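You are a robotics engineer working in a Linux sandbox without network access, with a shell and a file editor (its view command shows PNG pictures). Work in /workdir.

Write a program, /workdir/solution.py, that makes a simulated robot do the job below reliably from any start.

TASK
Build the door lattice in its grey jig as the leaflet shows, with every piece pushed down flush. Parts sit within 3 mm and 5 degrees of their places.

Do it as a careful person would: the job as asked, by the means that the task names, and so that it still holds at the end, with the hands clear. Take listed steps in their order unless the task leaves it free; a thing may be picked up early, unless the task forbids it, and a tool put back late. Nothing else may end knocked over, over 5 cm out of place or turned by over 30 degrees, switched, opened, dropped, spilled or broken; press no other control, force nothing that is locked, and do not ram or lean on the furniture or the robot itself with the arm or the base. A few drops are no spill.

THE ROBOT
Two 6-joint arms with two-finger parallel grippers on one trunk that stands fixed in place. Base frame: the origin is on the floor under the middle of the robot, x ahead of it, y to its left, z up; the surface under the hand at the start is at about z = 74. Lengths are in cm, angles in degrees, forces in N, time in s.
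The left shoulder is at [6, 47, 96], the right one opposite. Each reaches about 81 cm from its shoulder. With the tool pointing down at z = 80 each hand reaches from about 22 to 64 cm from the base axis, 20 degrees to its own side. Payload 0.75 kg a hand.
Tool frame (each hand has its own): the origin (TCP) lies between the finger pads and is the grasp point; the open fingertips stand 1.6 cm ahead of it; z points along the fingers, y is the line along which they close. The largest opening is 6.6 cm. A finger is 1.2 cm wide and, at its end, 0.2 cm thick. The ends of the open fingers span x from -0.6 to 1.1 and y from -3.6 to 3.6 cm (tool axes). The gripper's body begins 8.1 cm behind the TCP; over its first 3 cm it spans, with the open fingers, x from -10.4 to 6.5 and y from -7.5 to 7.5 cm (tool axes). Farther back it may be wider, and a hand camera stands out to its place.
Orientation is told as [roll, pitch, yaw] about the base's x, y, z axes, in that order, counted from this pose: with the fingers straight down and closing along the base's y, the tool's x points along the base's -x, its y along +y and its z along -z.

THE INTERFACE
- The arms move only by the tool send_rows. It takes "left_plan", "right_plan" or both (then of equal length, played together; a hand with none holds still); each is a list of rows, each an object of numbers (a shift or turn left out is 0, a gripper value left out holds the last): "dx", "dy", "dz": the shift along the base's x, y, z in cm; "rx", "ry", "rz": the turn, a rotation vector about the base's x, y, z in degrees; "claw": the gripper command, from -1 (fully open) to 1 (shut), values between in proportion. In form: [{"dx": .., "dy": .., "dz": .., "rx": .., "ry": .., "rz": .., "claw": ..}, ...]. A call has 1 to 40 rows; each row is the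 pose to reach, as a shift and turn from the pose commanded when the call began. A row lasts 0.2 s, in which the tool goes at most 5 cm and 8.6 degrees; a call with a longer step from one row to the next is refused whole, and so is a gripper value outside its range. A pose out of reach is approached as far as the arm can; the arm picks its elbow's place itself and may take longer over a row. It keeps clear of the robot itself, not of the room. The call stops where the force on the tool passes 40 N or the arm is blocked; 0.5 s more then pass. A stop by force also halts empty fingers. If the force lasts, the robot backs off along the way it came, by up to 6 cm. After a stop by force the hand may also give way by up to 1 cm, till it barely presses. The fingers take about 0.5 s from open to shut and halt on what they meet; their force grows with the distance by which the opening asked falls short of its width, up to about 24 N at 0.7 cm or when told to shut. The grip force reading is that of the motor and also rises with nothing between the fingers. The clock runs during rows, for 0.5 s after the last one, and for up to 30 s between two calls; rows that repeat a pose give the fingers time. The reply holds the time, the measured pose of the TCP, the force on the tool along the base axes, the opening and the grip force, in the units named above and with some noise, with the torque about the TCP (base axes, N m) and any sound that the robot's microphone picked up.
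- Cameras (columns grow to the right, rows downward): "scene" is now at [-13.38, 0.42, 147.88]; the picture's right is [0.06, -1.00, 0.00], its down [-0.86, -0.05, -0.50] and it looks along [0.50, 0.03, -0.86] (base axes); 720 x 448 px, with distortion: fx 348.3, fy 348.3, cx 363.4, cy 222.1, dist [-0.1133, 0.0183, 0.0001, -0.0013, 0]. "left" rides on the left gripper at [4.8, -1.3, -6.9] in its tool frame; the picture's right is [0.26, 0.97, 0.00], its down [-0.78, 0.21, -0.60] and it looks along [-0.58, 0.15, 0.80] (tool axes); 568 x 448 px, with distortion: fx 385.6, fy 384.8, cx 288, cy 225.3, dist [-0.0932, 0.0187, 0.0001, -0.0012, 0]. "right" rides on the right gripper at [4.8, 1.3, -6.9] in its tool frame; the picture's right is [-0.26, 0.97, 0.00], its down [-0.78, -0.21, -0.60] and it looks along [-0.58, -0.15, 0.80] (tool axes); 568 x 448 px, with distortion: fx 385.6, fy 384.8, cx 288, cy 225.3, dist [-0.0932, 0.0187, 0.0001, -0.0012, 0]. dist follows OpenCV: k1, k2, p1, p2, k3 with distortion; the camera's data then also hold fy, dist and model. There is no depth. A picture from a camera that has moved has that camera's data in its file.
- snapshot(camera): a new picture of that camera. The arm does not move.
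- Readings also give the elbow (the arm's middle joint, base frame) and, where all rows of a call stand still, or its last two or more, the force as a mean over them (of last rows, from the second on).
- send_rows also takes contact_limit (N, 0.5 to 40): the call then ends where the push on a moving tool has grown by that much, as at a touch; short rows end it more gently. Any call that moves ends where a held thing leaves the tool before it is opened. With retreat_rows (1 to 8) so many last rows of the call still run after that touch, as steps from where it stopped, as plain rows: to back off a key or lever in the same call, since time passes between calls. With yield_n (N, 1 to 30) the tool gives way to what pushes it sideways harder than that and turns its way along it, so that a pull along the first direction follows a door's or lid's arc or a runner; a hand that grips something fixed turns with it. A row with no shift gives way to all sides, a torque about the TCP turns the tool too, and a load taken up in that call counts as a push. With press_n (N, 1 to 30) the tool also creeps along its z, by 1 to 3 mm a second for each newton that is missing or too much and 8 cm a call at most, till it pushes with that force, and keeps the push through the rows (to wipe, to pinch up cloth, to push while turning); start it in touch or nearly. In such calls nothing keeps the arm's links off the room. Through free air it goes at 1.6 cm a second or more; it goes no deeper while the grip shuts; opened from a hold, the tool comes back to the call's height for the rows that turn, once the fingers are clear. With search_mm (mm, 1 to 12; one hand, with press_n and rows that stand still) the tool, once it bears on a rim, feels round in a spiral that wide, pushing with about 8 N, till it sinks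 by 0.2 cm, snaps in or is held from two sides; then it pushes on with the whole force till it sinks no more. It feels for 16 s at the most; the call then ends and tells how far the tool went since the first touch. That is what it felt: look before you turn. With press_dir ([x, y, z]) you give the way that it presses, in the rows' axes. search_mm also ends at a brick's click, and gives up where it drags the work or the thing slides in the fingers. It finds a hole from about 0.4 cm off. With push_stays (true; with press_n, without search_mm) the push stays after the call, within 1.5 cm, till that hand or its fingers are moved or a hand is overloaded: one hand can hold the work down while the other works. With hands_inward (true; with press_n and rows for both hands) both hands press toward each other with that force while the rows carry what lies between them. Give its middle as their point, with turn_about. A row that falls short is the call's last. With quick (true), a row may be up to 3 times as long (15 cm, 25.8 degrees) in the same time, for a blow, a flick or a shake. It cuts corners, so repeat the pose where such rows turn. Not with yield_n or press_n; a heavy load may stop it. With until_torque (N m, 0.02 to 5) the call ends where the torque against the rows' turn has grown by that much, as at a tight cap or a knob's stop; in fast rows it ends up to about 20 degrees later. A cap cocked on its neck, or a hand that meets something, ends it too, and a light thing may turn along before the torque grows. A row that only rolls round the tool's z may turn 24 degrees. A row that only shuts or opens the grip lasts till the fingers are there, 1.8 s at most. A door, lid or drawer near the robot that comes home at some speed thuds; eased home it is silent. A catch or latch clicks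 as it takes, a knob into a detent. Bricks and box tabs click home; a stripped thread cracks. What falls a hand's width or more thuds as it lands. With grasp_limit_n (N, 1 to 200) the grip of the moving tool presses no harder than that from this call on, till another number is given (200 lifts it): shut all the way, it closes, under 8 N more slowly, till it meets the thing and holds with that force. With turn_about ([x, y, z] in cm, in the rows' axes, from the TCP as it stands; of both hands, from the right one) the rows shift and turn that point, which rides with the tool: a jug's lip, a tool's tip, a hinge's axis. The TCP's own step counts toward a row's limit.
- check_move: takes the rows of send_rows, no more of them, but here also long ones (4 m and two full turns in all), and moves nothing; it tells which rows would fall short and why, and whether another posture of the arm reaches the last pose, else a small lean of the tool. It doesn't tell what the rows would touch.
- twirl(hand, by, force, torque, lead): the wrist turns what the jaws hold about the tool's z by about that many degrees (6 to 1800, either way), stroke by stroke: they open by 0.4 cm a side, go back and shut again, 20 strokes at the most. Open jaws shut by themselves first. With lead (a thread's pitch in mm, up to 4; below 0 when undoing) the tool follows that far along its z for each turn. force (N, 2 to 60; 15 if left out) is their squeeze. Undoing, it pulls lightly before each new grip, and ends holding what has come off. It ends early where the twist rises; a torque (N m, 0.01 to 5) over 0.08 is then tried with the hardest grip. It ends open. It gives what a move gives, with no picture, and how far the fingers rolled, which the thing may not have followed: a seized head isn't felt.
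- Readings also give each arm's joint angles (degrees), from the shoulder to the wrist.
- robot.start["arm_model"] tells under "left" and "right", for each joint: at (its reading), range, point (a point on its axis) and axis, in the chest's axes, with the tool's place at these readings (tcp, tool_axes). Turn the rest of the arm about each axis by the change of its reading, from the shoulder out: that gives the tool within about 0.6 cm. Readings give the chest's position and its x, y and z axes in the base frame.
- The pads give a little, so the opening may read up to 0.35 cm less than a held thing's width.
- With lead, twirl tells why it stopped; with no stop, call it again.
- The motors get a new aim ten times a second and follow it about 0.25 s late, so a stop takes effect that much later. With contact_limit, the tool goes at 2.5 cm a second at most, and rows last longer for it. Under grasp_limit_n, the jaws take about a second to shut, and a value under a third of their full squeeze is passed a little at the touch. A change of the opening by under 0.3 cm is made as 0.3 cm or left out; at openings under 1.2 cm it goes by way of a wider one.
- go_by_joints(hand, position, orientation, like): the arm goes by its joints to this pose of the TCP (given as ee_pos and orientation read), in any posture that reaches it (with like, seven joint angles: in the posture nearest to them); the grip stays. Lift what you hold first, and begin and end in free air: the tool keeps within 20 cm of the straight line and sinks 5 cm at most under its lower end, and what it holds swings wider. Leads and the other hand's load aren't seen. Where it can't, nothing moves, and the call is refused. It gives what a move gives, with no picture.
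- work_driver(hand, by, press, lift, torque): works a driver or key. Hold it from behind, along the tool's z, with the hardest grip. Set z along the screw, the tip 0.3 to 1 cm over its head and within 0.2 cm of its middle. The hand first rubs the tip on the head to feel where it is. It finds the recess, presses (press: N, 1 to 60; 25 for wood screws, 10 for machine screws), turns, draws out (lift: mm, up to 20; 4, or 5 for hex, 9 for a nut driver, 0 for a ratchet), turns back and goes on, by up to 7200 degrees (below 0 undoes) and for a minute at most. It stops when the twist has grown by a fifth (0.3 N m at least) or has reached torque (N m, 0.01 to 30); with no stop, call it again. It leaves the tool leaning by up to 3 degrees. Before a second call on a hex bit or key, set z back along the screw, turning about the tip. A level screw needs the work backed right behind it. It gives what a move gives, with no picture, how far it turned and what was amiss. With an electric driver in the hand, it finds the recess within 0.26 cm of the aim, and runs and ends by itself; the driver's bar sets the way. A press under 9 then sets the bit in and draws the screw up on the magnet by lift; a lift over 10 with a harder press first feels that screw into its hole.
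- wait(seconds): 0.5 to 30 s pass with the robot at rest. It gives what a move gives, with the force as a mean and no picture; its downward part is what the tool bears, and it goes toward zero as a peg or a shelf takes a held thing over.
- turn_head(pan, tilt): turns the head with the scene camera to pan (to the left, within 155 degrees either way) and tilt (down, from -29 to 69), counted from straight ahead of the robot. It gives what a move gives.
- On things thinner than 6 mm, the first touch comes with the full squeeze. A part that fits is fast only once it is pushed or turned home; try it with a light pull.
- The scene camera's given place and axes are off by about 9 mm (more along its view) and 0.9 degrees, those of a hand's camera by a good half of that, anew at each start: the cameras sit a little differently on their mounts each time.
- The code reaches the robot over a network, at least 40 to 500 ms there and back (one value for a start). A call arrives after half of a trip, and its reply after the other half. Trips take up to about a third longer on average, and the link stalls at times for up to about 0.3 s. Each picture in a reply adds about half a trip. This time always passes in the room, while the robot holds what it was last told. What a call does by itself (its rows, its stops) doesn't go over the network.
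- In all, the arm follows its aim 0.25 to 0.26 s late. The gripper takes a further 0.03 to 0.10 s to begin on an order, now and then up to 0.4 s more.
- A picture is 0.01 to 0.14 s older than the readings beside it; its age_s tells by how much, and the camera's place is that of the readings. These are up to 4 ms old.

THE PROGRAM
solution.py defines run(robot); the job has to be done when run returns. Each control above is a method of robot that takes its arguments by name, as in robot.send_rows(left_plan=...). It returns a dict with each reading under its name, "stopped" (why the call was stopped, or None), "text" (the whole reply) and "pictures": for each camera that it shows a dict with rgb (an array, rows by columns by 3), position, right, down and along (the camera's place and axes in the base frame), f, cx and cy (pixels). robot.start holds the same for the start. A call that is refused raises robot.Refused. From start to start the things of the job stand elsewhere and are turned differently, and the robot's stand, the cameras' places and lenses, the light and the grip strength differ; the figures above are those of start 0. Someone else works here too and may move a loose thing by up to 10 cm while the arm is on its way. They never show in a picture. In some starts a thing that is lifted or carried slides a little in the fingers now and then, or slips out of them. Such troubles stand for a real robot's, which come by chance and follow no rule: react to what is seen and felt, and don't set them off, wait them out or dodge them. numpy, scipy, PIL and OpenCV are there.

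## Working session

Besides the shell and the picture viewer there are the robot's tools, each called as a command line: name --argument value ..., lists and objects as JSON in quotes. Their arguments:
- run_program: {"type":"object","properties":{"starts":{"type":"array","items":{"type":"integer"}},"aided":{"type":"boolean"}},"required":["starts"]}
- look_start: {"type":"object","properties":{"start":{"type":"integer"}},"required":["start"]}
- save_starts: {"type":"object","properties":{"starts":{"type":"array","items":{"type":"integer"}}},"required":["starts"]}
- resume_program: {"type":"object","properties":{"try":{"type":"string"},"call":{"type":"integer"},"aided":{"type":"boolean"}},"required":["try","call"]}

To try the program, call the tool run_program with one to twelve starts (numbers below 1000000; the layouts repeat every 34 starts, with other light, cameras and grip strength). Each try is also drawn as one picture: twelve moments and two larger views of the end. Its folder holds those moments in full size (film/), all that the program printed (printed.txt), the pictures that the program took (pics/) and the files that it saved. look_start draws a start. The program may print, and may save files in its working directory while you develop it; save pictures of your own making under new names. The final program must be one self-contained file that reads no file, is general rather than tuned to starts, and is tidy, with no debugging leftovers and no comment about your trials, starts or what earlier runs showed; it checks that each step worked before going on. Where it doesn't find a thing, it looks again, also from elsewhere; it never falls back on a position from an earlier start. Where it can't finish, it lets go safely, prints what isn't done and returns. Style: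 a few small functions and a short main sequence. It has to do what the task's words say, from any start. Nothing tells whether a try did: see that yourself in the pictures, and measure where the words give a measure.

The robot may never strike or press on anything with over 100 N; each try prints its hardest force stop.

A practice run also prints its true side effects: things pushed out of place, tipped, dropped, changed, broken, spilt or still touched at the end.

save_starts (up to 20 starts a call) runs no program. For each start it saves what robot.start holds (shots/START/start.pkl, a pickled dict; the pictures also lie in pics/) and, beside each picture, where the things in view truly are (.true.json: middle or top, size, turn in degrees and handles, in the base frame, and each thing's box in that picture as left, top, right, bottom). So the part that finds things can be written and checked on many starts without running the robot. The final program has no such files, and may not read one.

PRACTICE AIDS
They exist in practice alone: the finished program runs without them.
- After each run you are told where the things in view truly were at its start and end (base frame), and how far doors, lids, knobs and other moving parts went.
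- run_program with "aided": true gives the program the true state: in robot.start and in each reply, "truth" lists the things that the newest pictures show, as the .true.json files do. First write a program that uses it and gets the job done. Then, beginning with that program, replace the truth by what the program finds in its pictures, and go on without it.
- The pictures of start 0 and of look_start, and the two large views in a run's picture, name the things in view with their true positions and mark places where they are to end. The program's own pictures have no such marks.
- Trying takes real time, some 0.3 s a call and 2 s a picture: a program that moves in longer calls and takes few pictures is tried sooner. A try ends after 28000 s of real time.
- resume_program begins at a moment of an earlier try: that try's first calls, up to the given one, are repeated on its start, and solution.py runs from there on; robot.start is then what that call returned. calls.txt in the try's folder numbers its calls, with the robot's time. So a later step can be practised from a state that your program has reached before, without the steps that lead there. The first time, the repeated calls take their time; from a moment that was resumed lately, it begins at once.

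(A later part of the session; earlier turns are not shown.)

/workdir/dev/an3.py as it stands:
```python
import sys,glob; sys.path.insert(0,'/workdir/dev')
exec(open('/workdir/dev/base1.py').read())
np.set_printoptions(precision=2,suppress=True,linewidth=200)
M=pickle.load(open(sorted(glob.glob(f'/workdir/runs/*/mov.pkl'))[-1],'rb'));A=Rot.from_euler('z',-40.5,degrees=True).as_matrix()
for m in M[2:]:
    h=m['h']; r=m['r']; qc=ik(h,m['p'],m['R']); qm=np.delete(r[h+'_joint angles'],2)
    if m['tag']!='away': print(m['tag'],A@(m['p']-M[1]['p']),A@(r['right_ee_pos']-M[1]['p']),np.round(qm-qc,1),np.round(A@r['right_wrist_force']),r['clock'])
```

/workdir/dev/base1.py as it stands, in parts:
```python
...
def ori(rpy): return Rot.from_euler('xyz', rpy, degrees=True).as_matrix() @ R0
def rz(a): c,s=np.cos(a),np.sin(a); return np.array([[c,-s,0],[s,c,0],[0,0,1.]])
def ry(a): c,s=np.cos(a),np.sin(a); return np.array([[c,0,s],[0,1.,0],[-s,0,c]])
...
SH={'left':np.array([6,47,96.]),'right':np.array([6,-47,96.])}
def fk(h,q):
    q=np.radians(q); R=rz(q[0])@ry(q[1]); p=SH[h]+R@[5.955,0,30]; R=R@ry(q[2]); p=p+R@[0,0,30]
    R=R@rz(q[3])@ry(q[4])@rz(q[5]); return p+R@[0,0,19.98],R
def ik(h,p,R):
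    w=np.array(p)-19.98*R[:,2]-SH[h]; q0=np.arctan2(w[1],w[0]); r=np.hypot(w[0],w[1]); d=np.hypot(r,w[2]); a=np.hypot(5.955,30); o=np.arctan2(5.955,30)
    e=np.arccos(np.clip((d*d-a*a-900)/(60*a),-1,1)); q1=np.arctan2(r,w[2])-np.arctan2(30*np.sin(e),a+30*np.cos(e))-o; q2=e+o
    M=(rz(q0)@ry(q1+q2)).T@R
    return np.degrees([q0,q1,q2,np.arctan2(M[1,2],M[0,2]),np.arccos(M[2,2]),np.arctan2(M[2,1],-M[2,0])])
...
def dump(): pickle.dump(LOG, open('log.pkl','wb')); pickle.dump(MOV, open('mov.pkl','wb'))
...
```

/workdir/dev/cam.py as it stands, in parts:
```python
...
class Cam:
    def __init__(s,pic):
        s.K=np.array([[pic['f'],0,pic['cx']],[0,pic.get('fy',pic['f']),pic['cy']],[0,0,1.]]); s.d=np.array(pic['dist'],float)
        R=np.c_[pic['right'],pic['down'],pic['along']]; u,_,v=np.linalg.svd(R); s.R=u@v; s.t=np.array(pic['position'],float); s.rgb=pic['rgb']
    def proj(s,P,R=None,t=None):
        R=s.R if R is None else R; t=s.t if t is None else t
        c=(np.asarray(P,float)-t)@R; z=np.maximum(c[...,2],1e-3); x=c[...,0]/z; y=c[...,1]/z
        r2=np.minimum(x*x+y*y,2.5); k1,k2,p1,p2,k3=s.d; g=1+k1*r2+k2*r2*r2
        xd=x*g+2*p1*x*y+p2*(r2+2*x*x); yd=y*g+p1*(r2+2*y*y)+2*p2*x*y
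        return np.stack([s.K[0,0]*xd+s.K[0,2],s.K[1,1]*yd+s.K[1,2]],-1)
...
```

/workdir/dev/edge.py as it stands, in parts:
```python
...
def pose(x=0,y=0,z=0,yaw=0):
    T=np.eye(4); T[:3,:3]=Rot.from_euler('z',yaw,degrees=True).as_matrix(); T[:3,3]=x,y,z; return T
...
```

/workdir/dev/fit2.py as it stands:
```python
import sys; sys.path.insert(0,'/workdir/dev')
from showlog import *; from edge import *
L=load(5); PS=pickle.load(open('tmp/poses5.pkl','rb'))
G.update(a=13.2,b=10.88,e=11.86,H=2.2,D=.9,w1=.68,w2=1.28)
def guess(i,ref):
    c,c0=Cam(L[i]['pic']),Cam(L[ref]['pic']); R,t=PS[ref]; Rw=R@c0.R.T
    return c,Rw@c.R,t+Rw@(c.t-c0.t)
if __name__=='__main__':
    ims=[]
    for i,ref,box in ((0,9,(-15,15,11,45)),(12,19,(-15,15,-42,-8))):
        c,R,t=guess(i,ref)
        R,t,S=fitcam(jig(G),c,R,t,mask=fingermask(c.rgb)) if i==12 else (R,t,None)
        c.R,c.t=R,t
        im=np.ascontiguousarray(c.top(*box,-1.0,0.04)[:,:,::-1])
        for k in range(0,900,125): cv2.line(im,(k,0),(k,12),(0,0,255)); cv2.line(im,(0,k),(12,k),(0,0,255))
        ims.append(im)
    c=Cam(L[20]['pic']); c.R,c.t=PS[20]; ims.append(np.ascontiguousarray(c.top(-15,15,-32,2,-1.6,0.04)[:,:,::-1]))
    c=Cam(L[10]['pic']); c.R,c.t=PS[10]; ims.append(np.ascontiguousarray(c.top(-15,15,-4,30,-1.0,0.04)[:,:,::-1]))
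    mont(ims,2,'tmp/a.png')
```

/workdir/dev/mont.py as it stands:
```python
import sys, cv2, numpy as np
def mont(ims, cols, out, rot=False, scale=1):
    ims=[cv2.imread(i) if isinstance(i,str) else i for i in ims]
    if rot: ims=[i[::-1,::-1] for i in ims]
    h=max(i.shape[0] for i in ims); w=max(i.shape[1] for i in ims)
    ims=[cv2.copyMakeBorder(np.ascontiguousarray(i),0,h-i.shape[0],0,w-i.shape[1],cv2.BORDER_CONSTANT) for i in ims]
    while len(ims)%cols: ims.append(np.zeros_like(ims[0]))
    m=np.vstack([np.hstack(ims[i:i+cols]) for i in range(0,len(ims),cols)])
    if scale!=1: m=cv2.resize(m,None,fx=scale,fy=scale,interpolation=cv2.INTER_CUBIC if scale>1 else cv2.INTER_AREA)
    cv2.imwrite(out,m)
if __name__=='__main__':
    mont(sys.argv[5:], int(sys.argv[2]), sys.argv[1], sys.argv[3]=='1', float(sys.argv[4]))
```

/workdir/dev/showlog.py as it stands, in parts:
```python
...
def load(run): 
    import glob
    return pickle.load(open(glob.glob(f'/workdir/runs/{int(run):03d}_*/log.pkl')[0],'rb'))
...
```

```bash
cd /workdir; python3 dev/an3.py
```

```text
null [0. 0. 0.] [-0.46  0.25 -0.33] [ 0.  -0.1  0.9  0.9  0.3 -0.4] [-13.   0.  -1.] 6.4
null [0. 0. 0.] [-0.44  0.24 -0.32] [-0.1 -0.1  0.8  0.9  0.3 -0.4] [-13.   1.   0.] 7.5
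null [0. 0. 0.] [-0.43  0.24 -0.32] [-0.1 -0.1  0.8  0.9  0.3 -0.4] [-12.   1.   1.] 8.5
null [0. 0. 0.] [-0.41  0.24 -0.31] [-0.1 -0.1  0.8  0.9  0.3 -0.4] [-10.   0.   0.] 9.6
null [0. 0. 0.] [-0.4   0.24 -0.31] [-0.1 -0.1  0.7  0.9  0.3 -0.4] [-11.   0.   0.] 10.6
null [0. 0. 0.] [-0.39  0.22 -0.31] [-0.1 -0.1  0.7  0.9  0.3 -0.4] [-10.  -0.   0.] 11.7
null [0. 0. 0.] [-0.37  0.23 -0.3 ] [-0.1 -0.1  0.7  0.9  0.3 -0.4] [-10.   1.  -0.] 12.7
null [0. 0. 0.] [-0.36  0.22 -0.3 ] [-0.1 -0.   0.6  0.9  0.3 -0.4] [-8.  1.  0.] 13.8
null [0. 0. 0.] [-0.37  0.18 -0.29] [-0.1 -0.   0.6  0.9  0.3 -0.5] [-8.  1. -0.] 14.9
null [0. 0. 0.] [-0.36  0.18 -0.29] [-0.1 -0.   0.6  0.9  0.3 -0.5] [-8. -1.  1.] 16.0
null [0. 0. 0.] [-0.35  0.17 -0.29] [-0.1 -0.   0.6  0.9  0.3 -0.5] [-7.  1.  0.] 17.1
null [0. 0. 0.] [-0.35  0.16 -0.29] [-0.1 -0.   0.6  0.9  0.3 -0.5] [-7.  0.  0.] 18.2
null8 [0. 0. 0.] [-0.33  0.15 -0.3 ] [-0.1 -0.   0.5  0.9  0.3 -0.5] [-6.  1.  0.] 20.6
null8 [0. 0. 0.] [-0.3   0.15 -0.31] [-0.2  0.1  0.5  0.9  0.3 -0.5] [-5. -0.  1.] 23.1
null8 [0. 0. 0.] [-0.3   0.15 -0.31] [-0.2  0.1  0.5  0.9  0.3 -0.5] [-5.  1.  1.] 25.7
null8 [0. 0. 0.] [-0.28  0.13 -0.32] [-0.2  0.1  0.4  0.9  0.3 -0.5] [-4.  0.  1.] 28.1
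null8 [0. 0. 0.] [-0.28  0.12 -0.33] [-0.2  0.1  0.4  0.9  0.2 -0.5] [-3. -0. -0.] 30.6
null8 [0. 0. 0.] [-0.27  0.11 -0.34] [-0.2  0.1  0.4  0.9  0.2 -0.5] [-4. -0.  1.] 33.1
rad [0. 0. 0.] [-0.27  0.11 -0.35] [-0.2  0.1  0.4  0.9  0.2 -0.5] [-3. -0.  1.] 34.1
rad [0.03 0.   0.  ] [-0.3   0.11 -0.35] [-0.2  0.1  0.5  0.9  0.2 -0.5] [-10.   1.   1.] 35.2
rad [0.06 0.   0.  ] [-0.31  0.11 -0.33] [-0.2  0.   0.6  0.9  0.4 -0.5] [-13.  -1.  -0.] 36.4
rad [0.09 0.   0.  ] [-0.29  0.1  -0.32] [-0.2 -0.   0.7  0.9  0.3 -0.5] [-11.   0.  -1.] 37.4
rad [0.12 0.   0.  ] [-0.28  0.1  -0.31] [-0.2 -0.1  0.8  0.9  0.2 -0.5] [-12.   1.  -1.] 38.5
rad [0.15 0.   0.  ] [-0.21  0.1  -0.36] [-0.2  0.   0.7  0.9  0.3 -0.5] [-13.   0.  -1.] 39.6
rad [0.18 0.   0.  ] [-0.21  0.1  -0.35] [-0.2 -0.1  0.7  0.9  0.2 -0.5] [-12.  -1.  -0.] 40.6
rad [0.21 0.   0.  ] [-0.19  0.1  -0.34] [-0.2 -0.1  0.9  0.9  0.1 -0.5] [-10.   1.  -1.] 41.7
rad [0.24 0.   0.  ] [-0.21  0.1  -0.34] [-0.2 -0.2  0.9  0.9  0.2 -0.5] [-13.  -0.  -1.] 42.8
rad [0.27 0.   0.  ] [-0.09  0.08 -0.28] [-0.2  0.   0.5  0.9  0.4 -0.6] [-13.   0.  -0.] 43.9
rad [0.3 0.  0. ] [-0.07  0.07 -0.27] [-0.2 -0.1  0.6  0.9  0.4 -0.6] [-13.   1.  -1.] 44.9
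rad [0.33 0.   0.  ] [-0.06  0.07 -0.26] [-0.2 -0.1  0.7  0.9  0.3 -0.6] [-13.   0.   0.] 46.0
rad [0.36 0.   0.  ] [-0.06  0.07 -0.28] [-0.2 -0.2  0.8  0.9  0.2 -0.6] [-13.   0.  -0.] 47.0
rad [0.39 0.   0.  ] [-0.01  0.07 -0.32] [-0.3 -0.1  0.7  0.9  0.3 -0.6] [-15.  -1.  -1.] 48.1
rad [0.42 0.   0.  ] [ 0.02  0.07 -0.31] [-0.3 -0.2  0.7  0.9  0.3 -0.6] [-13.   0.   0.] 49.2
rad [0.45 0.   0.  ] [ 0.05  0.06 -0.37] [-0.3 -0.   0.7  0.9  0.2 -0.6] [-15.  -0.  -1.] 50.3
rad [0.48 0.   0.  ] [ 0.06  0.09 -0.37] [-0.3 -0.1  0.8  0.9  0.2 -0.6] [-13.  -1.  -0.] 51.4
rad [0.51 0.   0.  ] [ 0.08  0.09 -0.37] [-0.3 -0.1  0.9  0.9  0.1 -0.6] [-12.   0.  -0.] 52.4
rad [0.54 0.   0.  ] [ 0.11  0.09 -0.4 ] [-0.3 -0.1  0.7  0.9  0.3 -0.6] [-13.   1.  -2.] 53.5
rad [0.57 0.   0.  ] [ 0.13  0.1  -0.41] [-0.3 -0.   0.8  0.9  0.3 -0.6] [-14.   0.  -1.] 54.5
slow [0. 0. 0.] [-0.36 -0.19 -0.3 ] [-0.5 -0.   0.5  1.   0.4 -0.9] [-14.  -0.  -0.] 59.6
slow [0. 0. 0.] [-0.42 -0.22 -0.28] [-0.6 -0.1  0.7  1.   0.4 -1. ] [-14.  -1.   0.] 64.5
slow [0. 0. 0.] [-0.42 -0.21 -0.27] [-0.6 -0.2  0.7  1.   0.3 -1. ] [-14.  -0.  -0.] 69.5
slow [0. 0. 0.] [-0.39 -0.24 -0.25] [-0.6 -0.   0.6  1.   0.4 -1. ] [-13.  -0.  -1.] 74.4
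slow [0. 0. 0.] [-0.38 -0.23 -0.29] [-0.6 -0.   0.5  1.   0.5 -1. ] [-13.   0.  -1.] 79.3
fast [0. 0. 0.] [-0.44 -0.06 -0.32] [-0.4 -0.   0.6  1.   0.6 -1. ] [-14.   0.  -0.] 81.4
fast [0. 0. 0.] [-0.48 -0.04 -0.37] [-0.4 -0.   0.7  1.   0.5 -1. ] [-13.  -1.  -0.] 83.5
fast [0. 0. 0.] [-0.52 -0.06 -0.34] [-0.4 -0.2  0.9  1.1  0.4 -1.1] [-13.   0.  -1.] 85.8
fast [0. 0. 0.] [-0.54 -0.04 -0.28] [-0.4 -0.2  0.9  1.1  0.5 -1. ] [-13.   1.  -1.] 88.0
fast [0. 0. 0.] [-0.6  -0.07 -0.25] [-0.5 -0.4  1.2  1.1  0.4 -1. ] [-14.   0.  -0.] 90.1
slowz [0. 0. 0.] [-0.   -0.04  0.27] [-0.4 -0.1 -0.2  1.   0.5 -0.8] [ 2. -1.  3.] 96.0
slowz [0. 0. 0.] [-0.07 -0.05  0.19] [-0.4 -0.1 -0.1  1.   0.4 -0.8] [ 3. -0.  3.] 101.9
slowz [0. 0. 0.] [ 0.02 -0.04  0.28] [-0.4 -0.  -0.4  1.   0.6 -0.8] [1. 0. 3.] 107.8
slowz [0. 0. 0.] [-0.01 -0.02  0.2 ] [-0.4 -0.  -0.3  1.   0.4 -0.8] [ 2. -0.  3.] 113.8
down [0. 0. 0.] [-0.03 -0.02  0.17] [-0.4 -0.  -0.2  1.   0.4 -0.8] [ 2. -1.  3.] 114.8
down [ 0.    0.   -0.05] [-0.02 -0.02  0.12] [-0.4 -0.  -0.2  1.   0.5 -0.8] [ 2. -1.  3.] 115.9
down [ 0.   0.  -0.1] [-0.01 -0.02  0.07] [-0.4 -0.1 -0.2  1.   0.4 -0.8] [3. 0. 3.] 117.0
down [ 0.    0.   -0.15] [-0.03 -0.02  0.03] [-0.4 -0.1 -0.2  1.   0.4 -0.8] [ 2. -0.  3.] 118.0
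down [ 0.   0.  -0.2] [-0.03 -0.01 -0.01] [-0.4 -0.1 -0.3  1.   0.5 -0.8] [ 1. -0.  3.] 119.1
down [ 0.    0.   -0.25] [-0.02 -0.04 -0.02] [-0.4 -0.1 -0.2  1.   0.5 -0.8] [ 2. -0.  4.] 120.2
down [ 0.   0.  -0.3] [-0.02 -0.04 -0.05] [-0.4 -0.1 -0.3  1.   0.5 -0.8] [2. 0. 3.] 121.2
down [ 0.    0.   -0.35] [-0.01 -0.02 -0.15] [-0.3 -0.1 -0.2  1.   0.4 -0.8] [ 2. -1.  4.] 122.3
down [ 0.   0.  -0.4] [-0.02 -0.01 -0.18] [-0.3 -0.1 -0.3  1.   0.5 -0.8] [ 2. -1.  3.] 123.4
down [ 0.    0.   -0.45] [-0.03 -0.   -0.26] [-0.3 -0.1 -0.2  1.   0.4 -0.8] [ 2. -1.  4.] 124.4
down [ 0.   0.  -0.5] [-0.04 -0.   -0.29] [-0.3 -0.1 -0.2  1.   0.4 -0.8] [ 0. -0.  2.] 125.5
down [ 0.    0.   -0.55] [-0.04 -0.02 -0.33] [-0.3 -0.1 -0.2  1.   0.5 -0.8] [3. 1. 3.] 126.5
down [ 0.   0.  -0.6] [-0.05 -0.01 -0.38] [-0.3 -0.1 -0.2  1.   0.5 -0.8] [ 3. -0.  3.] 127.6
down [ 0.    0.   -0.65] [-0.06 -0.   -0.42] [-0.3 -0.2 -0.2  1.   0.5 -0.8] [3. 0. 2.] 128.6
down [ 0.   0.  -0.7] [-0.06  0.   -0.47] [-0.3 -0.2 -0.1  1.   0.5 -0.8] [ 3. -0.  3.] 129.7
down [ 0.    0.   -0.75] [-0.05  0.   -0.5 ] [-0.3 -0.2 -0.1  1.   0.5 -0.8] [3. 0. 3.] 130.8
down [ 0.   0.  -0.8] [-0.05  0.   -0.54] [-0.3 -0.2 -0.1  1.   0.5 -0.8] [ 3. -0.  3.] 131.8
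down [ 0.    0.   -0.85] [-0.06  0.   -0.58] [-0.3 -0.2 -0.1  1.   0.5 -0.8] [ 3. -1.  3.] 132.9
down [ 0.   0.  -0.9] [-0.08 -0.01 -0.77] [-0.3 -0.  -0.1  1.   0.5 -0.8] [-1.  0.  3.] 134.0
down [ 0.    0.   -0.95] [-0.08 -0.01 -0.79] [-0.3 -0.  -0.2  1.   0.5 -0.8] [ 0. -1.  3.] 135.0
```

```bash
cd /workdir; cat > dev/an4.py <<'EOF'
import sys; sys.path.insert(0,'/workdir/dev')
from fit3 import *
exec(open('/workdir/dev/base1.py').read())
np.set_printoptions(precision=2,suppress=True,linewidth=200)
g,PS=pickle.load(open('tmp/fit3.pkl','rb'))
s0=pickle.load(open('shots/0/start.pkl','rb'))
def T4(R,t): T=np.eye(4); T[:3,:3]=R; T[:3,3]=t; return T
def ex(x): return T4(Rot.from_rotvec(np.radians(x[3:])).as_matrix(),x[:3])
def frames(h,q):
    q=np.radians(q); R1=rz(q[0]); R2=R1@ry(q[1]); e=SH[h]+R2@[5.955,0,30]; R3=R2@ry(q[2]); w=e+R3@[0,0,30]; R4=R3@rz(q[3]); R5=R4@ry(q[4]); R6=R5@rz(q[5])
    return [(SH[h],R1[:,2]),(SH[h],R1[:,1]),(e,R3[:,1]),(w,R3[:,2]),(w,R5[:,1]),(w,R6[:,2])],e,w,R6
def tau(h,q):
    F,e,w,R=frames(h,q); ms=[(1,.8,(SH[h]+e)/2),(2,.75,(e+w)/2),(4,.12,w+4*R[:,2]),(5,.65,w+11*R[:,2]-1.5*R[:,0])]
    return np.array([sum(np.dot(a,np.cross(c-p,[0,0,-m*.0981])) for k,m,c in ms if k>=j) for j,(p,a) in enumerate(F)])
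for h in ('left','right'):
    c=Cam(s0['pictures'][h]); m=s0['arm_model'][h]; Rt=Rot.from_matrix(np.array(m['tool_axes']).T).as_matrix()
    X=np.linalg.inv(T4(Rt,np.array(m['tcp'])+[0,0,96]))@T4(c.R,c.t); print(h,'X',X[:3,3],X[:3,:3].T.round(4).tolist())
    ids=[i for i in PS if L[i]['cam']==h]; Q=[]
    for i in ids:
        c=Cam(L[i]['pic']); T=T4(c.R,c.t)@np.linalg.inv(X); Q.append(ik(h,T[:3,3],T[:3,:3]))
    for name,use in (('offsets',0),('offsets+sag',1)):
        def f(x,full=False):
            out=[]
            for i,q in zip(ids,Q):
                p,R=fk(h,q+x[:6]+use*x[6:12]*tau(h,q)); T=np.linalg.inv(ex(np.r_[x[12:15],0,0,0])@pose(57,-3,76.1))@T4(R,p)@X@ex(x[15:21])
                Tm=T4(*PS[i]); tip=np.array([0,0,10,1]); out.append(np.r_[(T@tip-Tm@tip)[:3],Rot.from_matrix(T[:3,:3]@Tm[:3,:3].T).as_rotvec(degrees=True)])
            if full: return np.array(out)
            return np.r_[(np.array(out)/[.03,.03,.03,.1,.1,.1]).ravel(),x/np.r_[[2]*6,[2]*6,[2]*3,[.4]*3,[.4]*3]]
        x=least_squares(f,np.zeros(21)).x
        print(name,'dq',x[:6],'sag',x[6:12],'jig',x[12:15]+[57,-3,76.1],'X',x[15:]); print('  rms',np.sqrt((f(x,True)**2).mean(0)).round(3))
    print(f(x,True)); print(np.array([tau(h,q) for q in Q])[:3])
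EOF
python3 dev/an4.py
```

```text
left X [ 4.76 -1.25 -6.97] [[0.256, 0.9667, 0.0007], [-0.7755, 0.2058, -0.5969], [-0.5771, 0.1522, 0.8023]]
offsets dq [ 0.67  0.09  0.02 -1.97  0.48 -0.72] sag [ 0. -0.  0.  0. -0. -0.] jig [56.13 -3.07 76.34] X [-0.22 -0.11  0.56 -0.58  0.25  0.17]
  rms [0.01 0.01 0.01 0.04 0.02 0.03]
offsets+sag dq [ 0.68  0.27 -0.08 -1.97  0.51 -0.72] sag [-0.   -0.01  0.01 -0.21 -0.39 -0.11] jig [56.16 -3.07 76.38] X [-0.21 -0.07  0.5  -0.57  0.25  0.17]
  rms [0.01 0.01 0.01 0.04 0.01 0.03]
[[-0.01  0.01 -0.03 -0.04 -0.03 -0.01]
 [ 0.02 -0.01 -0.   -0.02 -0.   -0.03]
 [-0.   -0.01  0.    0.01  0.01  0.03]
 [-0.01  0.01  0.02  0.03  0.01  0.03]
 [ 0.01  0.    0.02  0.03 -0.01  0.07]
 [ 0.01  0.03 -0.01 -0.11  0.   -0.04]
 [ 0.02 -0.01 -0.01  0.01  0.02 -0.01]
 [-0.   -0.01  0.    0.02 -0.   -0.03]
 [-0.01 -0.01  0.   -0.01 -0.01 -0.03]
 [-0.01  0.01  0.01  0.04  0.02  0.01]
 [-0.01 -0.01 -0.01  0.04 -0.01 -0.01]]
[[ 0.    8.4   3.53 -0.05  0.2  -0.01]
 [ 0.    8.32  3.42  0.02  0.07 -0.  ]
 [ 0.    8.2   3.31  0.05  0.07 -0.  ]]
right X [ 4.77  1.24 -6.96] [[-0.2559, 0.9667, 0.0008], [-0.7755, -0.2048, -0.5972], [-0.5772, -0.1535, 0.8021]]
offsets dq [-0.94 -0.47  0.46  3.53  0.01 -2.03] sag [-0. -0. -0.  0.  0. -0.] jig [56.12 -2.67 76.16] X [-0.08  0.14 -1.06 -0.16 -0.12 -0.18]
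  rms [0.02 0.02 0.05 0.04 0.03 0.03]
offsets+sag dq [-0.95 -0.22  1.28  3.51  0.06 -2.03] sag [-0.   -0.03 -0.29  0.66  1.16 -0.05] jig [56.14 -2.67 76.11] X [-0.08  0.09 -0.98 -0.23 -0.09 -0.16]
  rms [0.02 0.02 0.03 0.04 0.03 0.03]
[[-0.01  0.04 -0.04 -0.04 -0.01  0.06]
 [-0.02  0.02  0.01  0.03 -0.01  0.03]
 [ 0.    0.   -0.   -0.03  0.   -0.02]
 [-0.01  0.01 -0.04  0.02  0.05  0.03]
 [ 0.03  0.03 -0.01 -0.06  0.01 -0.05]
 [-0.01 -0.04  0.01  0.09  0.    0.01]
 [-0.03 -0.03 -0.02 -0.03  0.02 -0.05]
 [ 0.02 -0.02  0.08 -0.   -0.05 -0.02]
 [-0.01 -0.01 -0.02 -0.03  0.02 -0.02]
 [ 0.04 -0.01  0.04 -0.02  0.02  0.01]]
[[ 0.    7.84  3.5   0.05  0.14  0.  ]
 [ 0.    7.76  3.42 -0.03  0.08  0.  ]
 [ 0.    8.1   3.41  0.05  0.15  0.01]]
```

```bash
cd /workdir; cat >> dev/an4.py <<'EOF'
    globals()['cal_'+h]=(x,X)
def toolT(h,q):
    x,X=globals()['cal_'+h]; p,R=fk(h,q+x[:6]+x[6:12]*tau(h,q)); return np.linalg.inv(ex(np.r_[x[12:15],0,0,0])@pose(57,-3,76.1))@T4(R,p)
views=[]
for i in (25,26,28,29,30):
    r=L[i]['r']; c=Cam(L[i]['pic']); x,X=cal_left; T=T4(c.R,c.t)@np.linalg.inv(X); Tc=toolT('left',ik('left',T[:3,3],T[:3,:3]))@X@ex(x[15:21])
    M=[m for m in [None]]
    views.append((i,c,Tc))
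import re
rows=[l for l in open('runs/005_start0/printed.txt') if l.startswith('right')][-5:]
def parse(l):
    m=re.search(r'got (\[.*?\]) (\[.*?\])',l); return ik('right',eval(m[1]),ori(eval(m[2])))
ims=[]
for (i,c,Tc),l in zip(views,rows):
    Tt=np.linalg.inv(toolT('right',parse(l)))@Tc; c.R,c.t=Tt[:3,:3],Tt[:3,3]; print(i,'cam in right tool',c.t)
    A,Z=np.meshgrid(np.arange(-5,5,.02),np.arange(-9,3,.02))
    P=np.stack([A,0*A,Z],-1) if i<27 else np.stack([0*A,A,Z],-1)
    uv=c.proj(P).astype(np.float32); im=np.ascontiguousarray(cv2.remap(c.rgb,uv[...,0],uv[...,1],cv2.INTER_CUBIC)[:,:,::-1]); im=(255*(im/255.)**.6).astype(np.uint8)
    for k in range(0,600,50): cv2.line(im,(k,0),(k,600),(0,0,255) if k==250 else (0,200,0)); cv2.line(im,(0,k),(600,k),(0,0,255) if k==450 else (0,200,0))
    ims.append(im)
mont([ims[1],ims[2],ims[3]],3,'tmp/a.png')
pickle.dump((cal_left,cal_right),open('tmp/cal5.pkl','wb'))
EOF
python3 dev/an4.py | tail -5
```

```text
25 cam in right tool [ 1.1  31.62 -4.26]
26 cam in right tool [ 0.98 31.7  -4.41]
28 cam in right tool [-31.63   1.    -3.57]
29 cam in right tool [-31.61   0.95  -3.51]
30 cam in right tool [-31.54   1.03  -3.39]
```

View /workdir/tmp/a.png

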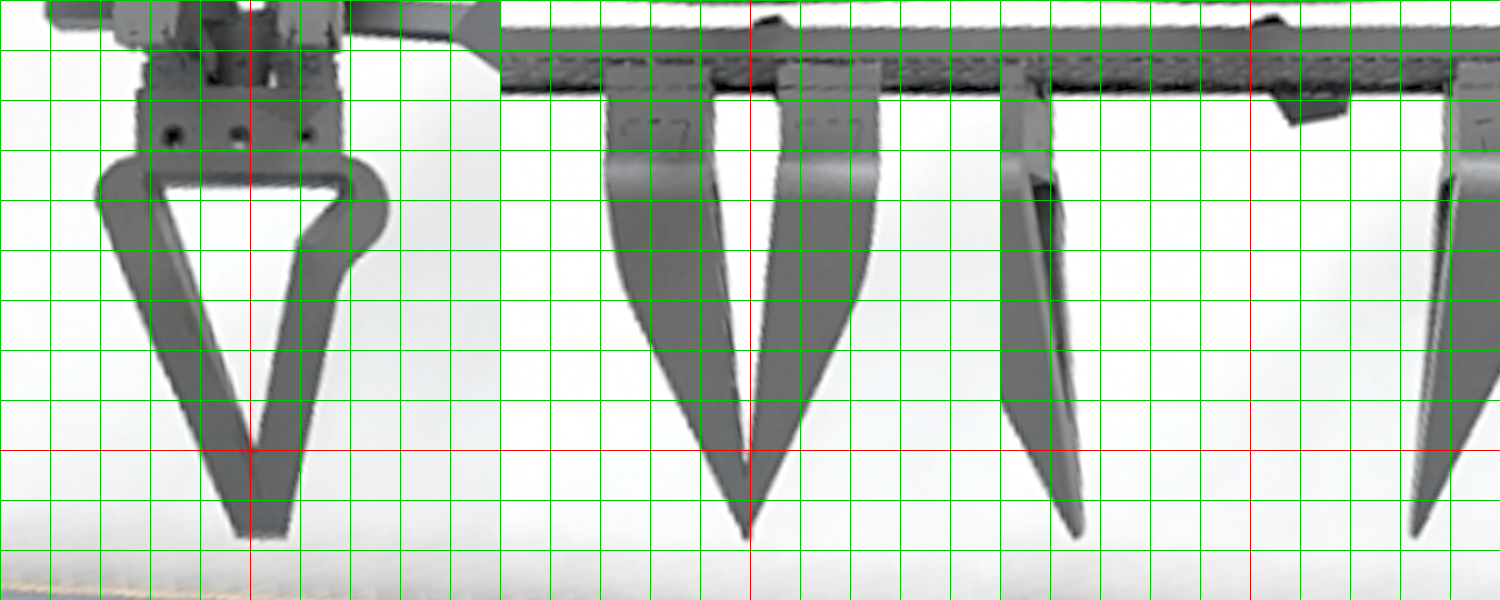

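```bash
cd /workdir; mkdir -p src; cat > src/10_geom.py <<'EOF'
"""Builds the door lattice in its jig.

Lengths are in cm and angles in degrees. Poses are 4 x 4 matrices in the jig's frame: its origin
is the middle of the jig at the height of the rim, x points away from the robot and y to its left.
"""
import cv2
import numpy as np
from scipy.optimize import least_squares
from scipy.spatial.transform import Rotation

inv, norm = np.linalg.inv, np.linalg.norm


class Trouble(Exception):
    """A step did not work out."""


# ------------------------------------------------------------------------------------ poses

def pose(x=0.0, y=0.0, z=0.0, rx=0.0, ry=0.0, rz=0.0):
    """A shift and a turn, the turn given as a rotation vector."""
    T = np.eye(4)
    T[:3, :3] = cv2.Rodrigues(np.radians([rx, ry, rz]).astype(float))[0]
    T[:3, 3] = x, y, z
    return T


def frame(axes, origin):
    T = np.eye(4)
    T[:3, :3] = Rotation.from_matrix(axes).as_matrix()
    T[:3, 3] = origin
    return T


def six(T):
    """The six numbers from which pose() makes T."""
    return np.r_[T[:3, 3], Rotation.from_matrix(T[:3, :3]).as_rotvec(degrees=True)]


def change(A, B):
    """The shift and the turn from A to B, along the outer axes."""
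    return np.r_[B[:3, 3] - A[:3, 3], six(B @ inv(A))[3:]]


def changed(A, step):
    B = pose(0, 0, 0, *step[3:]) @ A
    B[:3, 3] = A[:3, 3] + step[:3]
    return B


def carry(T, points):
    return np.asarray(points, float) @ T[:3, :3].T + T[:3, 3]


def raised(T, height):
    return pose(z=height) @ T


def unit(v):
    return v / np.maximum(norm(v, axis=-1, keepdims=True), 1e-9)


def heading(v):
    return np.degrees(np.arctan2(v[1], v[0]))


# ------------------------------------------------------------------------------------ shapes

COLOUR = {'jig': (205, 215, 220), 'mat': (100, 125, 165), 'tray': (200, 170, 125),
          'dark': (135, 85, 70), 'light': (255, 240, 205), 'strip': (220, 140, 90),
          'ring': (165, 60, 50), 'robot': (40, 40, 40)}
HEIGHT = 1.6
FLOOR, TABLE, GROOVE = -0.9, -2.1, -1.8
INNER, OUTER, CELL = 3.3, 10.2, 6.6
WIDTH = {'dark': 1.2, 'light': 0.6, 'strip': 0.5, 'ring': 4.76}
LENGTH = {'dark': 23.6, 'light': 23.6, 'strip': 8.37, 'ring': 4.76}
PLAY = 0.04
TIP = np.array([0.25, 0.0, 1.6])


def ring_of(outline, z):
    return np.c_[outline, np.full(len(outline), z)]


def oblong(x0, x1, y0, y1):
    return np.array([[x0, y0], [x1, y0], [x1, y1], [x0, y1]], float)


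def prism(outline, z0, z1, turn=0):
    return carry(pose(rz=turn), [ring_of(outline, z0), ring_of(outline, z1)])


def box(x0, x1, y0, y1, z0, z1, turn=0):
    return prism(oblong(x0, x1, y0, y1), z0, z1, turn)


class Shape:
    """Convex blocks of one colour, each given by the corners of its two end faces."""

    def __init__(self, colour, blocks):
        self.colour = np.array(COLOUR[colour], float)
        self.blocks = blocks
        self.planes, edges = [], []
        for low, high in blocks:
            low_next, high_next = np.roll(low, -1, 0), np.roll(high, -1, 0)
            ends = [np.cross(face[1] - face[0], face[2] - face[1]) for face in (low, high)]
            normals = unit(np.r_[np.cross(high_next - low, high - low_next), ends])
            points = np.r_[(low + high_next) / 2, low[:1], high[:1]]
            normals *= np.sign(((points - np.r_[low, high].mean(0)) * normals).sum(1))[:, None]
            self.planes.append((normals, (normals * points).sum(1)))
            edges += [*zip(low, low_next), *zip(high, high_next), *zip(low, high)]
        self.edges = np.array(edges)


def lap_cuts():
    """Where the laps of a bar, and the pockets of the jig, begin and end."""
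    half = [OUTER + 0.6 + PLAY, OUTER - 0.6 - PLAY, INNER + 0.3 + PLAY, INNER - 0.3 - PLAY]
    return [-c for c in half] + half[::-1]


def jig_shape():
    cuts = lap_cuts()
    blocks = [box(-13.2, 13.2, -13.2, 13.2, TABLE, FLOOR)]
    for turn in (0, 90, 180, 270):
        blocks += [box(11.86, 13.2, -13.2, 13.2, TABLE, 0, turn),
                   box(cuts[7], 13.2, cuts[7], 13.2, TABLE, 0, turn)]
        blocks += [box(10.88, 12, cuts[i], cuts[i + 1], FLOOR, 0, turn) for i in (1, 3, 5)]
    return Shape('jig', blocks)


def lap_level(laps_up):
    return (-HEIGHT / 2, 0) if laps_up else (0, HEIGHT / 2)


def bar_shape(kind, laps_up):
    w, end = WIDTH[kind] / 2, LENGTH[kind] / 2
    cuts = [-end, *lap_cuts(), end]
    return Shape(kind, [box(-end, end, -w, w, *lap_level(laps_up))] +
                 [box(cuts[i], cuts[i + 1], -w, w, -HEIGHT / 2, HEIGHT / 2) for i in range(0, 10, 2)])


def strip_shape(laps_up):
    w, end = WIDTH['strip'] / 2, LENGTH['strip'] / 2
    half = [[w + PLAY, -w], [end - w, -w], [end, 0], [end - w, w], [w + PLAY, w]]
    return Shape('strip', [box(-1, 1, -w, w, *lap_level(laps_up))] +
                 [prism(half, -HEIGHT / 2, HEIGHT / 2, turn) for turn in (0, 180)])


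def ring_shape(out=WIDTH['ring'] / 2, wall=0.5, flats=5.92):
    cut, hole = flats / 2 ** 0.5 - out, out - wall
    mitre = (cut + out) / 2
    side = [[hole, -hole], [mitre, -mitre], [out, -cut], [out, cut], [mitre, mitre], [hole, hole]]
    return Shape('ring', [prism(side, -HEIGHT / 2, HEIGHT / 2, turn) for turn in (0, 90, 180, 270)])


def finger_shape(margin=0.0, f=(-0.25, 0.75, 0.0, 0.12, -2.25, 1.78, 0.42, 2.2)):
    """The finger on the tool's +y side, as it stands when shut."""
    grow = margin * np.array([-1, 1, -1, 1])
    tip = ring_of(oblong(*np.array(f[:4]) + grow), TIP[2] + margin)
    waist = ring_of(oblong(*np.array(f[4:]) + grow), -3)
    root = ring_of(oblong(*np.array([-3.2, 2.85, 0.55, 2.9]) + grow), -4.4)
    return Shape('robot', [(tip, waist), (waist, root), box(-3.2, 2.85, 0.55, 2.9, -8, -4.4)])


TRAYS = [(-13.2, 12.2, 16.03, 43.43), (-12.77, 9.37, -29.5, -16.47)]
BENCH = [(jig_shape(), np.eye(4)),
         (Shape('tray', [box(*tray, TABLE, -1.4) for tray in TRAYS]), np.eye(4)),
         (Shape('mat', [box(-200, 200, -200, 200, TABLE - 1, TABLE)]), np.eye(4))]
FINGER, FINGER_SHADE = finger_shape(), finger_shape(0.08)
PALM = Shape('robot', [box(-2.7, 2.7, -7.7, 7.7, -11.3, -8), box(-3, 3, -3, 3, -23, -11),
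                       box(-10.6, -3, -2.5, 2.5, -16.5, -10.3), box(2.7, 6.7, -2.5, 2.5, -9.3, -5.9)])


class Piece:
    """A piece of the lattice: x runs along it, z up, and its origin is its middle."""

    def __init__(self, name, kind, laps_up, at):
        self.name, self.kind, self.laps_up, self.at = name, kind, laps_up, at
        self.width, self.length = WIDTH[kind], LENGTH[kind]
        self.shape = (ring_shape() if kind == 'ring' else
                      strip_shape(laps_up) if kind == 'strip' else bar_shape(kind, laps_up))


def tray_pieces():
    """The bars and strips, each in its groove."""
    z = GROOVE + HEIGHT / 2
    bars = [Piece(f'bar {i + 1}', 'dark' if i % 4 in (0, 3) else 'light', i < 4, pose(-0.5, y, z))
            for i, y in enumerate((17.5, 21.03, 24.3, 27.83, 31.62, 35.15, 38.42, 41.96))]
    strips = [Piece(f'strip {i + 1}', 'strip', i < 4, pose(-7.7 if i < 4 else 4.3, -17.6 - 3.595 * (i % 4), z))
              for i in range(8)]
    return bars + strips
EOF
cat > src/20_vision.py <<'EOF'


# ------------------------------------------------------------------------------------ seeing

class View:
    """A picture, with the pose that the robot reads for its camera and the pose found for it."""

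    def __init__(self, picture):
        self.rgb = picture['rgb']
        self.image = cv2.GaussianBlur(self.rgb.astype(np.float32), (0, 0), 0.7)
        self.focus = np.array([picture['f'], picture.get('fy', picture['f'])], float)
        self.centre = np.array([picture['cx'], picture['cy']], float)
        self.dist = np.array(picture.get('dist', np.zeros(5)), float)
        self.read = frame(np.c_[picture['right'], picture['down'], picture['along']], picture['position'])
        self.at = self.read
        self.shades = []

    def pixels(self, points):
        """Pixels of points that are given in the camera's frame."""
        depth = np.maximum(points[..., 2], 1e-2)
        x, y = points[..., 0] / depth, points[..., 1] / depth
        k1, k2, p1, p2, _ = self.dist
        r2 = np.minimum(x * x + y * y, 2.5)
        radial = 1 + r2 * (k1 + k2 * r2)
        return np.stack([x * radial + 2 * p1 * x * y + p2 * (r2 + 2 * x * x),
                         y * radial + 2 * p2 * x * y + p1 * (r2 + 2 * y * y)], -1) * self.focus + self.centre

    def from_above(self, xs, ys, z):
        """The picture as it falls on a level grid; black where the camera does not see it."""
        x, y = np.meshgrid(xs, ys, indexing='ij')
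        uv = self.pixels(carry(inv(self.at), np.stack([x, y, np.full_like(x, z)], -1))).astype(np.float32)
        return cv2.remap(self.image, uv, None, cv2.INTER_LINEAR)


def lookup(image, uv):
    return cv2.remap(image, uv.astype(np.float32), None, cv2.INTER_LINEAR, borderMode=cv2.BORDER_REPLICATE)


def cast(things, camera, rays):
    """For rays (x, y, 1) in the camera's frame: the depth, the expected colour and the thing they meet."""
    depth, colour, owner = np.full(len(rays), 1e4), np.zeros((len(rays), 3)), np.full(len(rays), -1)
    for index, (shape, at) in enumerate(things):
        local = inv(camera) @ at
        eye = inv(local)[:3, 3]
        for block, (normals, offsets) in zip(shape.blocks, shape.planes):
            corners = carry(local, block).reshape(-1, 3)
            near = np.arange(len(rays) if corners[:, 2].max() > 0 else 0)
            if corners[:, 2].min() > 0.1:
                flat = corners[:, :2] / corners[:, 2:]
                (x0, y0), (x1, y1) = flat.min(0), flat.max(0)
                near = np.flatnonzero((rays[:, 0] > x0) & (rays[:, 0] < x1) & (rays[:, 1] > y0) & (rays[:, 1] < y1))
            if not len(near):
                continue
            slope = rays[near] @ local[:3, :3] @ normals.T + 1e-12
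            reach = (offsets - normals @ eye) / slope
            entry = np.where(slope < 0, reach, -1e9)
            enter, leave = entry.max(1), np.where(slope > 0, reach, 1e9).min(1)
            hit = (enter > 0) & (enter < leave) & (enter < depth[near])
            light = 0.6 + 0.4 * np.clip(normals @ at[2, :3], -0.5, 1)
            depth[near[hit]], owner[near[hit]] = enter[hit], index
            colour[near[hit]] = shape.colour * light[entry.argmax(1)[hit], None]
    return depth, colour, owner


def edge_points(view, shape, at, spacing):
    """Points along the edges of a shape that fall inside the picture, and the edges' directions."""
    local = inv(view.at) @ at
    start, run = shape.edges[:, 0], shape.edges[:, 1] - shape.edges[:, 0]
    distance = np.maximum(norm(carry(local, start + run / 2), axis=1), 8)
    counts = np.clip(np.round(norm(run, axis=1) / distance * view.focus[0] / spacing), 1, 150).astype(int)
    counts[norm(run, axis=1) > 80] = 0
    edge = np.repeat(np.arange(len(run)), counts)
    share = (np.arange(len(edge)) - np.repeat(np.cumsum(counts) - counts, counts) + 0.5) / counts[edge]
    points = start[edge] + run[edge] * share[:, None]
    seen = carry(local, points)
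    uv = view.pixels(seen)
    inside = ((seen[:, 2] > 1) & (norm(seen[:, :2], axis=1) < 1.4 * seen[:, 2]) &
              (uv > 4).all(1) & (uv < np.array(view.rgb.shape[1::-1]) - 5).all(1))
    return points[inside], seen[inside], unit(run[edge[inside]]) @ local[:3, :3].T


class Outline:
    """The points on the edges of things that should show in a view, and the colour step across each."""

    def __init__(self, view, things, wanted=None, spacing=5.0):
        wanted = range(len(things)) if wanted is None else wanted
        parts = [edge_points(view, *things[i], spacing) for i in wanted]
        owner = np.repeat(wanted, [len(part[0]) for part in parts])
        points, seen, along = (np.concatenate(column) for column in zip(*parts))
        across = np.cross(unit(seen), along)
        side = unit(across) * norm(seen, axis=1, keepdims=True) / view.focus[0]
        rays = np.concatenate([seen + step * side for step in (-2, -0.05, 0.05, 2)])
        depth, colour, met = cast(things + view.shades, view.at, rays / rays[:, 2:])
        depth, colour, met = depth.reshape(4, -1), colour.reshape(4, -1, 3), met.reshape(4, -1)
        front = np.where(depth[1] < depth[2], met[1], met[2])
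        good = ((np.abs(np.minimum(depth[1], depth[2]) - seen[:, 2]) < 0.04) & (front == owner) &
                (met < len(things)).all(0) & (norm(across, axis=1) > 0.15) &
                (norm(colour[2] - colour[1], axis=1) > 25) &
                (norm(colour[0] - colour[1], axis=1) + norm(colour[3] - colour[2], axis=1) < 1))
        self.view, self.owner, self.points = view, owner[good], points[good]
        self.step = unit(colour[2] - colour[1])[good]
        self.uv = view.pixels(seen[good])
        tangent = unit(view.pixels(seen[good] + 0.01 * along[good]) - self.uv)
        normal = tangent[:, ::-1] * [1, -1]
        self.normal = normal * np.sign(((view.pixels(seen[good] + side[good]) - self.uv) * normal).sum(1))[:, None]
        self.world = np.zeros_like(self.points)
        for i in wanted:
            self.world[self.owner == i] = carry(things[i][1], self.points[self.owner == i])

    def match(self, reach):
        """Looks across each point, up to reach pixels, for the expected colour step."""
        self.found, self.weight = self.uv, np.zeros(len(self.uv))
        if not len(self.uv):
            return self
        offsets = np.arange(-reach - 1, reach + 1.01, 0.5)
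        line = self.uv[:, None] + offsets[:, None] * self.normal[:, None]
        tangent = (self.normal[:, ::-1] * [1, -1])[:, None]
        profile = sum(lookup(self.view.image, line + k * tangent) for k in (-1, 0, 1)) / 3
        rise = ((profile[:, 2:] - profile[:, :-2]) * self.step[:, None]).sum(2)
        offsets = offsets[1:-1]
        best = (rise * np.exp(-0.5 * (offsets / (reach + 0.5)) ** 2))[:, 1:-1].argmax(1) + 1
        before, peak, after = (rise[np.arange(len(rise)), best + k] for k in (-1, 0, 1))
        fine = 0.5 * (before - after) / np.minimum(before - 2 * peak + after, -1e-6)
        self.found = self.uv + (offsets[best] + 0.5 * np.clip(fine, -1, 1))[:, None] * self.normal
        self.weight = np.where((peak > 6) & (np.abs(fine) < 1), np.minimum(peak / 25, 1), 0)
        return self

    def misses(self, seen):
        """By how many pixels points in the camera's frame miss the edges that were found."""
        return ((self.view.pixels(seen) - self.found) * self.normal).sum(1)

    def hits(self):
        return (self.weight > 0) & (np.abs(((self.uv - self.found) * self.normal).sum(1)) < 1.0)

    def contrast(self, uv, blur):
        """How well the picture bears out the colour steps, for many sets of pixels at once."""
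        image = cv2.GaussianBlur(self.view.image, (0, 0), blur)
        gap = 1.2 * blur * self.normal
        rise = ((lookup(image, uv + gap) - lookup(image, uv - gap)) * self.step).sum(-1)
        return np.tanh(rise / 50).sum(-1)


def scatter(points, steps):
    """Copies of the points, each copy moved by one row of steps."""
    turns = Rotation.from_rotvec(steps[:, 3:], degrees=True).as_matrix()
    return points @ turns.transpose(0, 2, 1) + steps[:, None, :3]


def evolve(score, spread, rounds=6, crowd=1500):
    """The step of six numbers that scores best, by random search in a narrowing cloud."""
    random = np.random.default_rng(0)
    spread = np.array(spread, float)
    steps = random.normal(size=(crowd, 6)) * spread
    steps[0] = 0
    for k in range(rounds):
        elite = steps[np.argsort(-score(steps, 0.7 ** k))[:crowd // 40]]
        steps = np.r_[elite, np.repeat(elite, 19, 0) + random.normal(size=(19 * len(elite), 6)) * spread * 0.3 * 0.62 ** k]
    return elite[0]


def search_camera(view, things, spread, blur=6.0):
    """Moves the view's camera, from far off, to where the things fit the picture best."""
    outline = Outline(view, things, spacing=18)
    seen = carry(inv(view.at), outline.world)
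    step = evolve(lambda steps, k: outline.contrast(view.pixels(scatter(seen, steps)), max(blur * k, 1)), spread)
    view.at = view.at @ inv(pose(*step))


def solve(residuals, spread, so_far, scale):
    """Robust Gauss-Newton steps, with each unknown held near -so_far by its spread."""
    x = np.zeros(len(spread))
    r = residuals(x)
    J = np.stack([(residuals(x + 1e-3 * e) - r) / 1e-3 for e in np.eye(len(x))], 1)
    hold = (0.5 / spread) ** 2
    for _ in range(8):
        weight = 1 / (1 + ((r + J @ x) / scale) ** 2)
        x = -np.linalg.solve(J.T @ (J * weight[:, None]) + np.diag(hold), J.T @ (weight * r) + hold * so_far)
    return x


def fit_camera(view, things, spread=(0.1,) * 3 + (0.2,) * 3, reaches=(4, 2)):
    """Refines the view's camera on the edges of the things; gives the share of them that it finds."""
    so_far = np.zeros(6)
    for reach in reaches:
        outline = Outline(view, things).match(reach)
        seen = carry(inv(view.at), outline.world)
        step = solve(lambda x: outline.weight * outline.misses(carry(pose(*x), seen)),
                     np.array(spread), so_far, max(reach / 5, 0.4))
        view.at, so_far = view.at @ inv(pose(*step)), so_far + step
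    hits = (outline.weight > 0) & (np.abs(outline.misses(carry(pose(*step), seen))) < 0.7)
    return hits.sum() / max(len(hits), 100)


def search_shape(views, things, shape, at, spread, blur=0.25):
    """The pose, within about spread of the given one, at which a shape fits the pictures best."""
    outlines = [Outline(view, things + [(shape, at)], [len(things)], spacing=8) for view in views]
    outlines = [outline for outline in outlines if len(outline.uv)]

    def score(steps, k):
        total = -0.5 * ((steps / spread) ** 2).sum(1)
        for o in outlines:
            local = inv(o.view.at) @ at
            size = o.view.focus[0] / max(norm(local[:3, 3]), 8)
            total += o.contrast(o.view.pixels(carry(local, scatter(o.points, steps))), max(blur * size * k, 0.8))
        return total

    return at @ pose(*evolve(score, spread))


def fit_shape(views, things, shape, at, spread=(0.3,) * 3 + (3.0,) * 3, reaches=(6, 3, 2)):
    """Refines the pose of a shape on its edges; gives it with the share of them that it finds."""
    so_far = np.zeros(6)
    for reach in reaches:
        outlines = [Outline(view, things + [(shape, at)], [len(things)], 3).match(reach) for view in views]

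        def misses(x):
            return np.concatenate([o.misses(carry(inv(o.view.at) @ at @ pose(*x), o.points)) for o in outlines])

        weight = np.concatenate([o.weight for o in outlines])
        step = solve(lambda x: weight * misses(x), np.array(spread), so_far, max(reach / 5, 0.5))
        hits = (weight > 0) & (np.abs(misses(step)) < 1.0)
        at, so_far = at @ pose(*step), so_far + step
    return at, hits.sum() / max(len(hits), 40)
EOF
cat > dev/util.py <<'EOF'
import glob,pickle,sys,time
for f in sorted(glob.glob('/workdir/src/[1-8]*.py')): exec(compile(open(f).read(),f,'exec'))
sys.path.insert(0,'/workdir/dev')
from mont import mont
np.set_printoptions(precision=2,suppress=True,linewidth=220)
def rundir(n=None):
    return sorted(glob.glob('/workdir/runs/*_*'),key=lambda s:int(s.split('/')[-1].split('_')[0]))[-1] if n in (None,'-') else glob.glob(f'/workdir/runs/{int(n):03d}_*')[0]
def overlay(view,things,wanted=None,scale=2,flip=True,reach=2,text=''):
    o=Outline(view,things,wanted,4).match(reach); im=cv2.resize(view.rgb[:,:,::-1],None,fx=scale,fy=scale,interpolation=cv2.INTER_CUBIC)
    for p,h,w in zip(o.uv,o.hits(),o.weight):
        cv2.circle(im,tuple(np.round(((p+.5)*scale-.5)*8).astype(int)),8,(255,0,0) if w==0 else (0,200,0) if h else (0,0,255),-1,cv2.LINE_AA,3)
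    im=np.ascontiguousarray(im[::-1,::-1]) if flip else im
    cv2.putText(im,text,(5,25),0,0.7,(0,255,255),2); return im
EOF
cat > dev/fit5.py <<'EOF'
exec(open('/workdir/dev/util.py').read())
L=pickle.load(open(rundir(5)+'/log.pkl','rb')); g,PS=pickle.load(open('/workdir/tmp/fit3.pkl','rb'))
things=BENCH+[(p.shape,p.at) for p in tray_pieces()]
V=[]
for i in (12,13,14,15):
    v=View(L[i]['pic']); v.at=frame(*PS[i]); t=time.time(); print(i,fit_camera(v,things),time.time()-t); V.append(v)
v=V[0]; xs=np.arange(-20,25,.1); ys=np.arange(-50,-28,.1); top=v.from_above(xs,ys,-1.2)
m=((top[...,0]>1.6*top[...,1])&(top[...,0]>50)).astype(np.uint8); n,l,st,c=cv2.connectedComponentsWithStats(m)
rings=[]
for k in range(1,n):
    if st[k,4]>500:
        r=cv2.minAreaRect(np.argwhere(l==k).astype(np.float32)); at=pose(xs[0]+r[0][0]*.1,ys[0]+r[0][1]*.1,-1.3,0,0,r[2]); t=time.time()
        at=search_shape(V[:2],things,ring_shape(),at,[.5,.5,.01,.1,.1,10]); at,s=fit_shape(V[:2],things,ring_shape(),at); print(six(at),s,time.time()-t); rings.append(at)
at=rings[0]; p=np.array([2.38,.5,5.92])
for reach in (6,4,3,2,2):
    at,s=fit_shape(V[:2],things,ring_shape(*p),at,reaches=(reach,)); sh=ring_shape(*p)
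    O=[Outline(v,things+[(sh,at)],[len(things)],2).match(reach) for v in V[:2]]
    def f(x):
        E=sh.edges; E2=ring_shape(*(p+x[6:])).edges; out=[]
        for o in O:
            d=o.points[:,None]-E[None,:,0]; run=E[:,1]-E[:,0]; fr=np.clip((d*run).sum(2)/(run**2).sum(1),0,1); k=norm(d-fr[...,None]*run,axis=2).argmin(1); fr=fr[np.arange(len(k)),k]
            P=E2[k,0]+(E2[k,1]-E2[k,0])*fr[:,None]; out.append(o.weight*o.misses(carry(inv(o.view.at)@at@pose(*x[:6]),P)))
        return np.concatenate(out)
    x=solve(f,np.ones(9),np.zeros(9),reach/4); at=at@pose(*x[:6]); p+=x[6:]; print(p.round(3),six(at),s)
mont([overlay(v,things+[(ring_shape(*p),a) for a in [at]+rings[1:]]) for v in V[:2]],2,'/workdir/tmp/a.png',scale=.8)
EOF
python3 dev/fit5.py
```

```text
12 0.3953871499176277 0.03589892387390137
13 0.44571428571428573 0.03818655014038086
14 0.3932107496463932 0.03116774559020996
15 0.651468315301391 0.05266761779785156
[ -6.29 -36.65  -1.07  -2.02  -0.18  69.37] 0.740990990990991 0.14812445640563965
[  3.76 -34.79  -1.16  -1.54  -0.54  84.83] 0.6569148936170213 0.13943743705749512
[ 17.33 -34.4   -1.27  -1.55  -0.56  92.56] 0.879245283018868 0.1133110523223877
[2.49 0.59 5.92] [ -6.18 -36.88  -1.38  -0.31  -0.14  69.45] 0.6394557823129252
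[2.5  0.61 5.92] [ -6.18 -36.88  -1.39   0.07  -0.18  69.42] 0.9111111111111111
[2.5  0.61 5.92] [ -6.18 -36.88  -1.39   0.08  -0.21  69.43] 0.946031746031746
[2.5  0.6  5.92] [ -6.18 -36.88  -1.39   0.02  -0.2   69.42] 0.9333333333333333
[2.5  0.6  5.92] [ -6.18 -36.88  -1.39   0.04  -0.18  69.42] 0.9085173501577287
```

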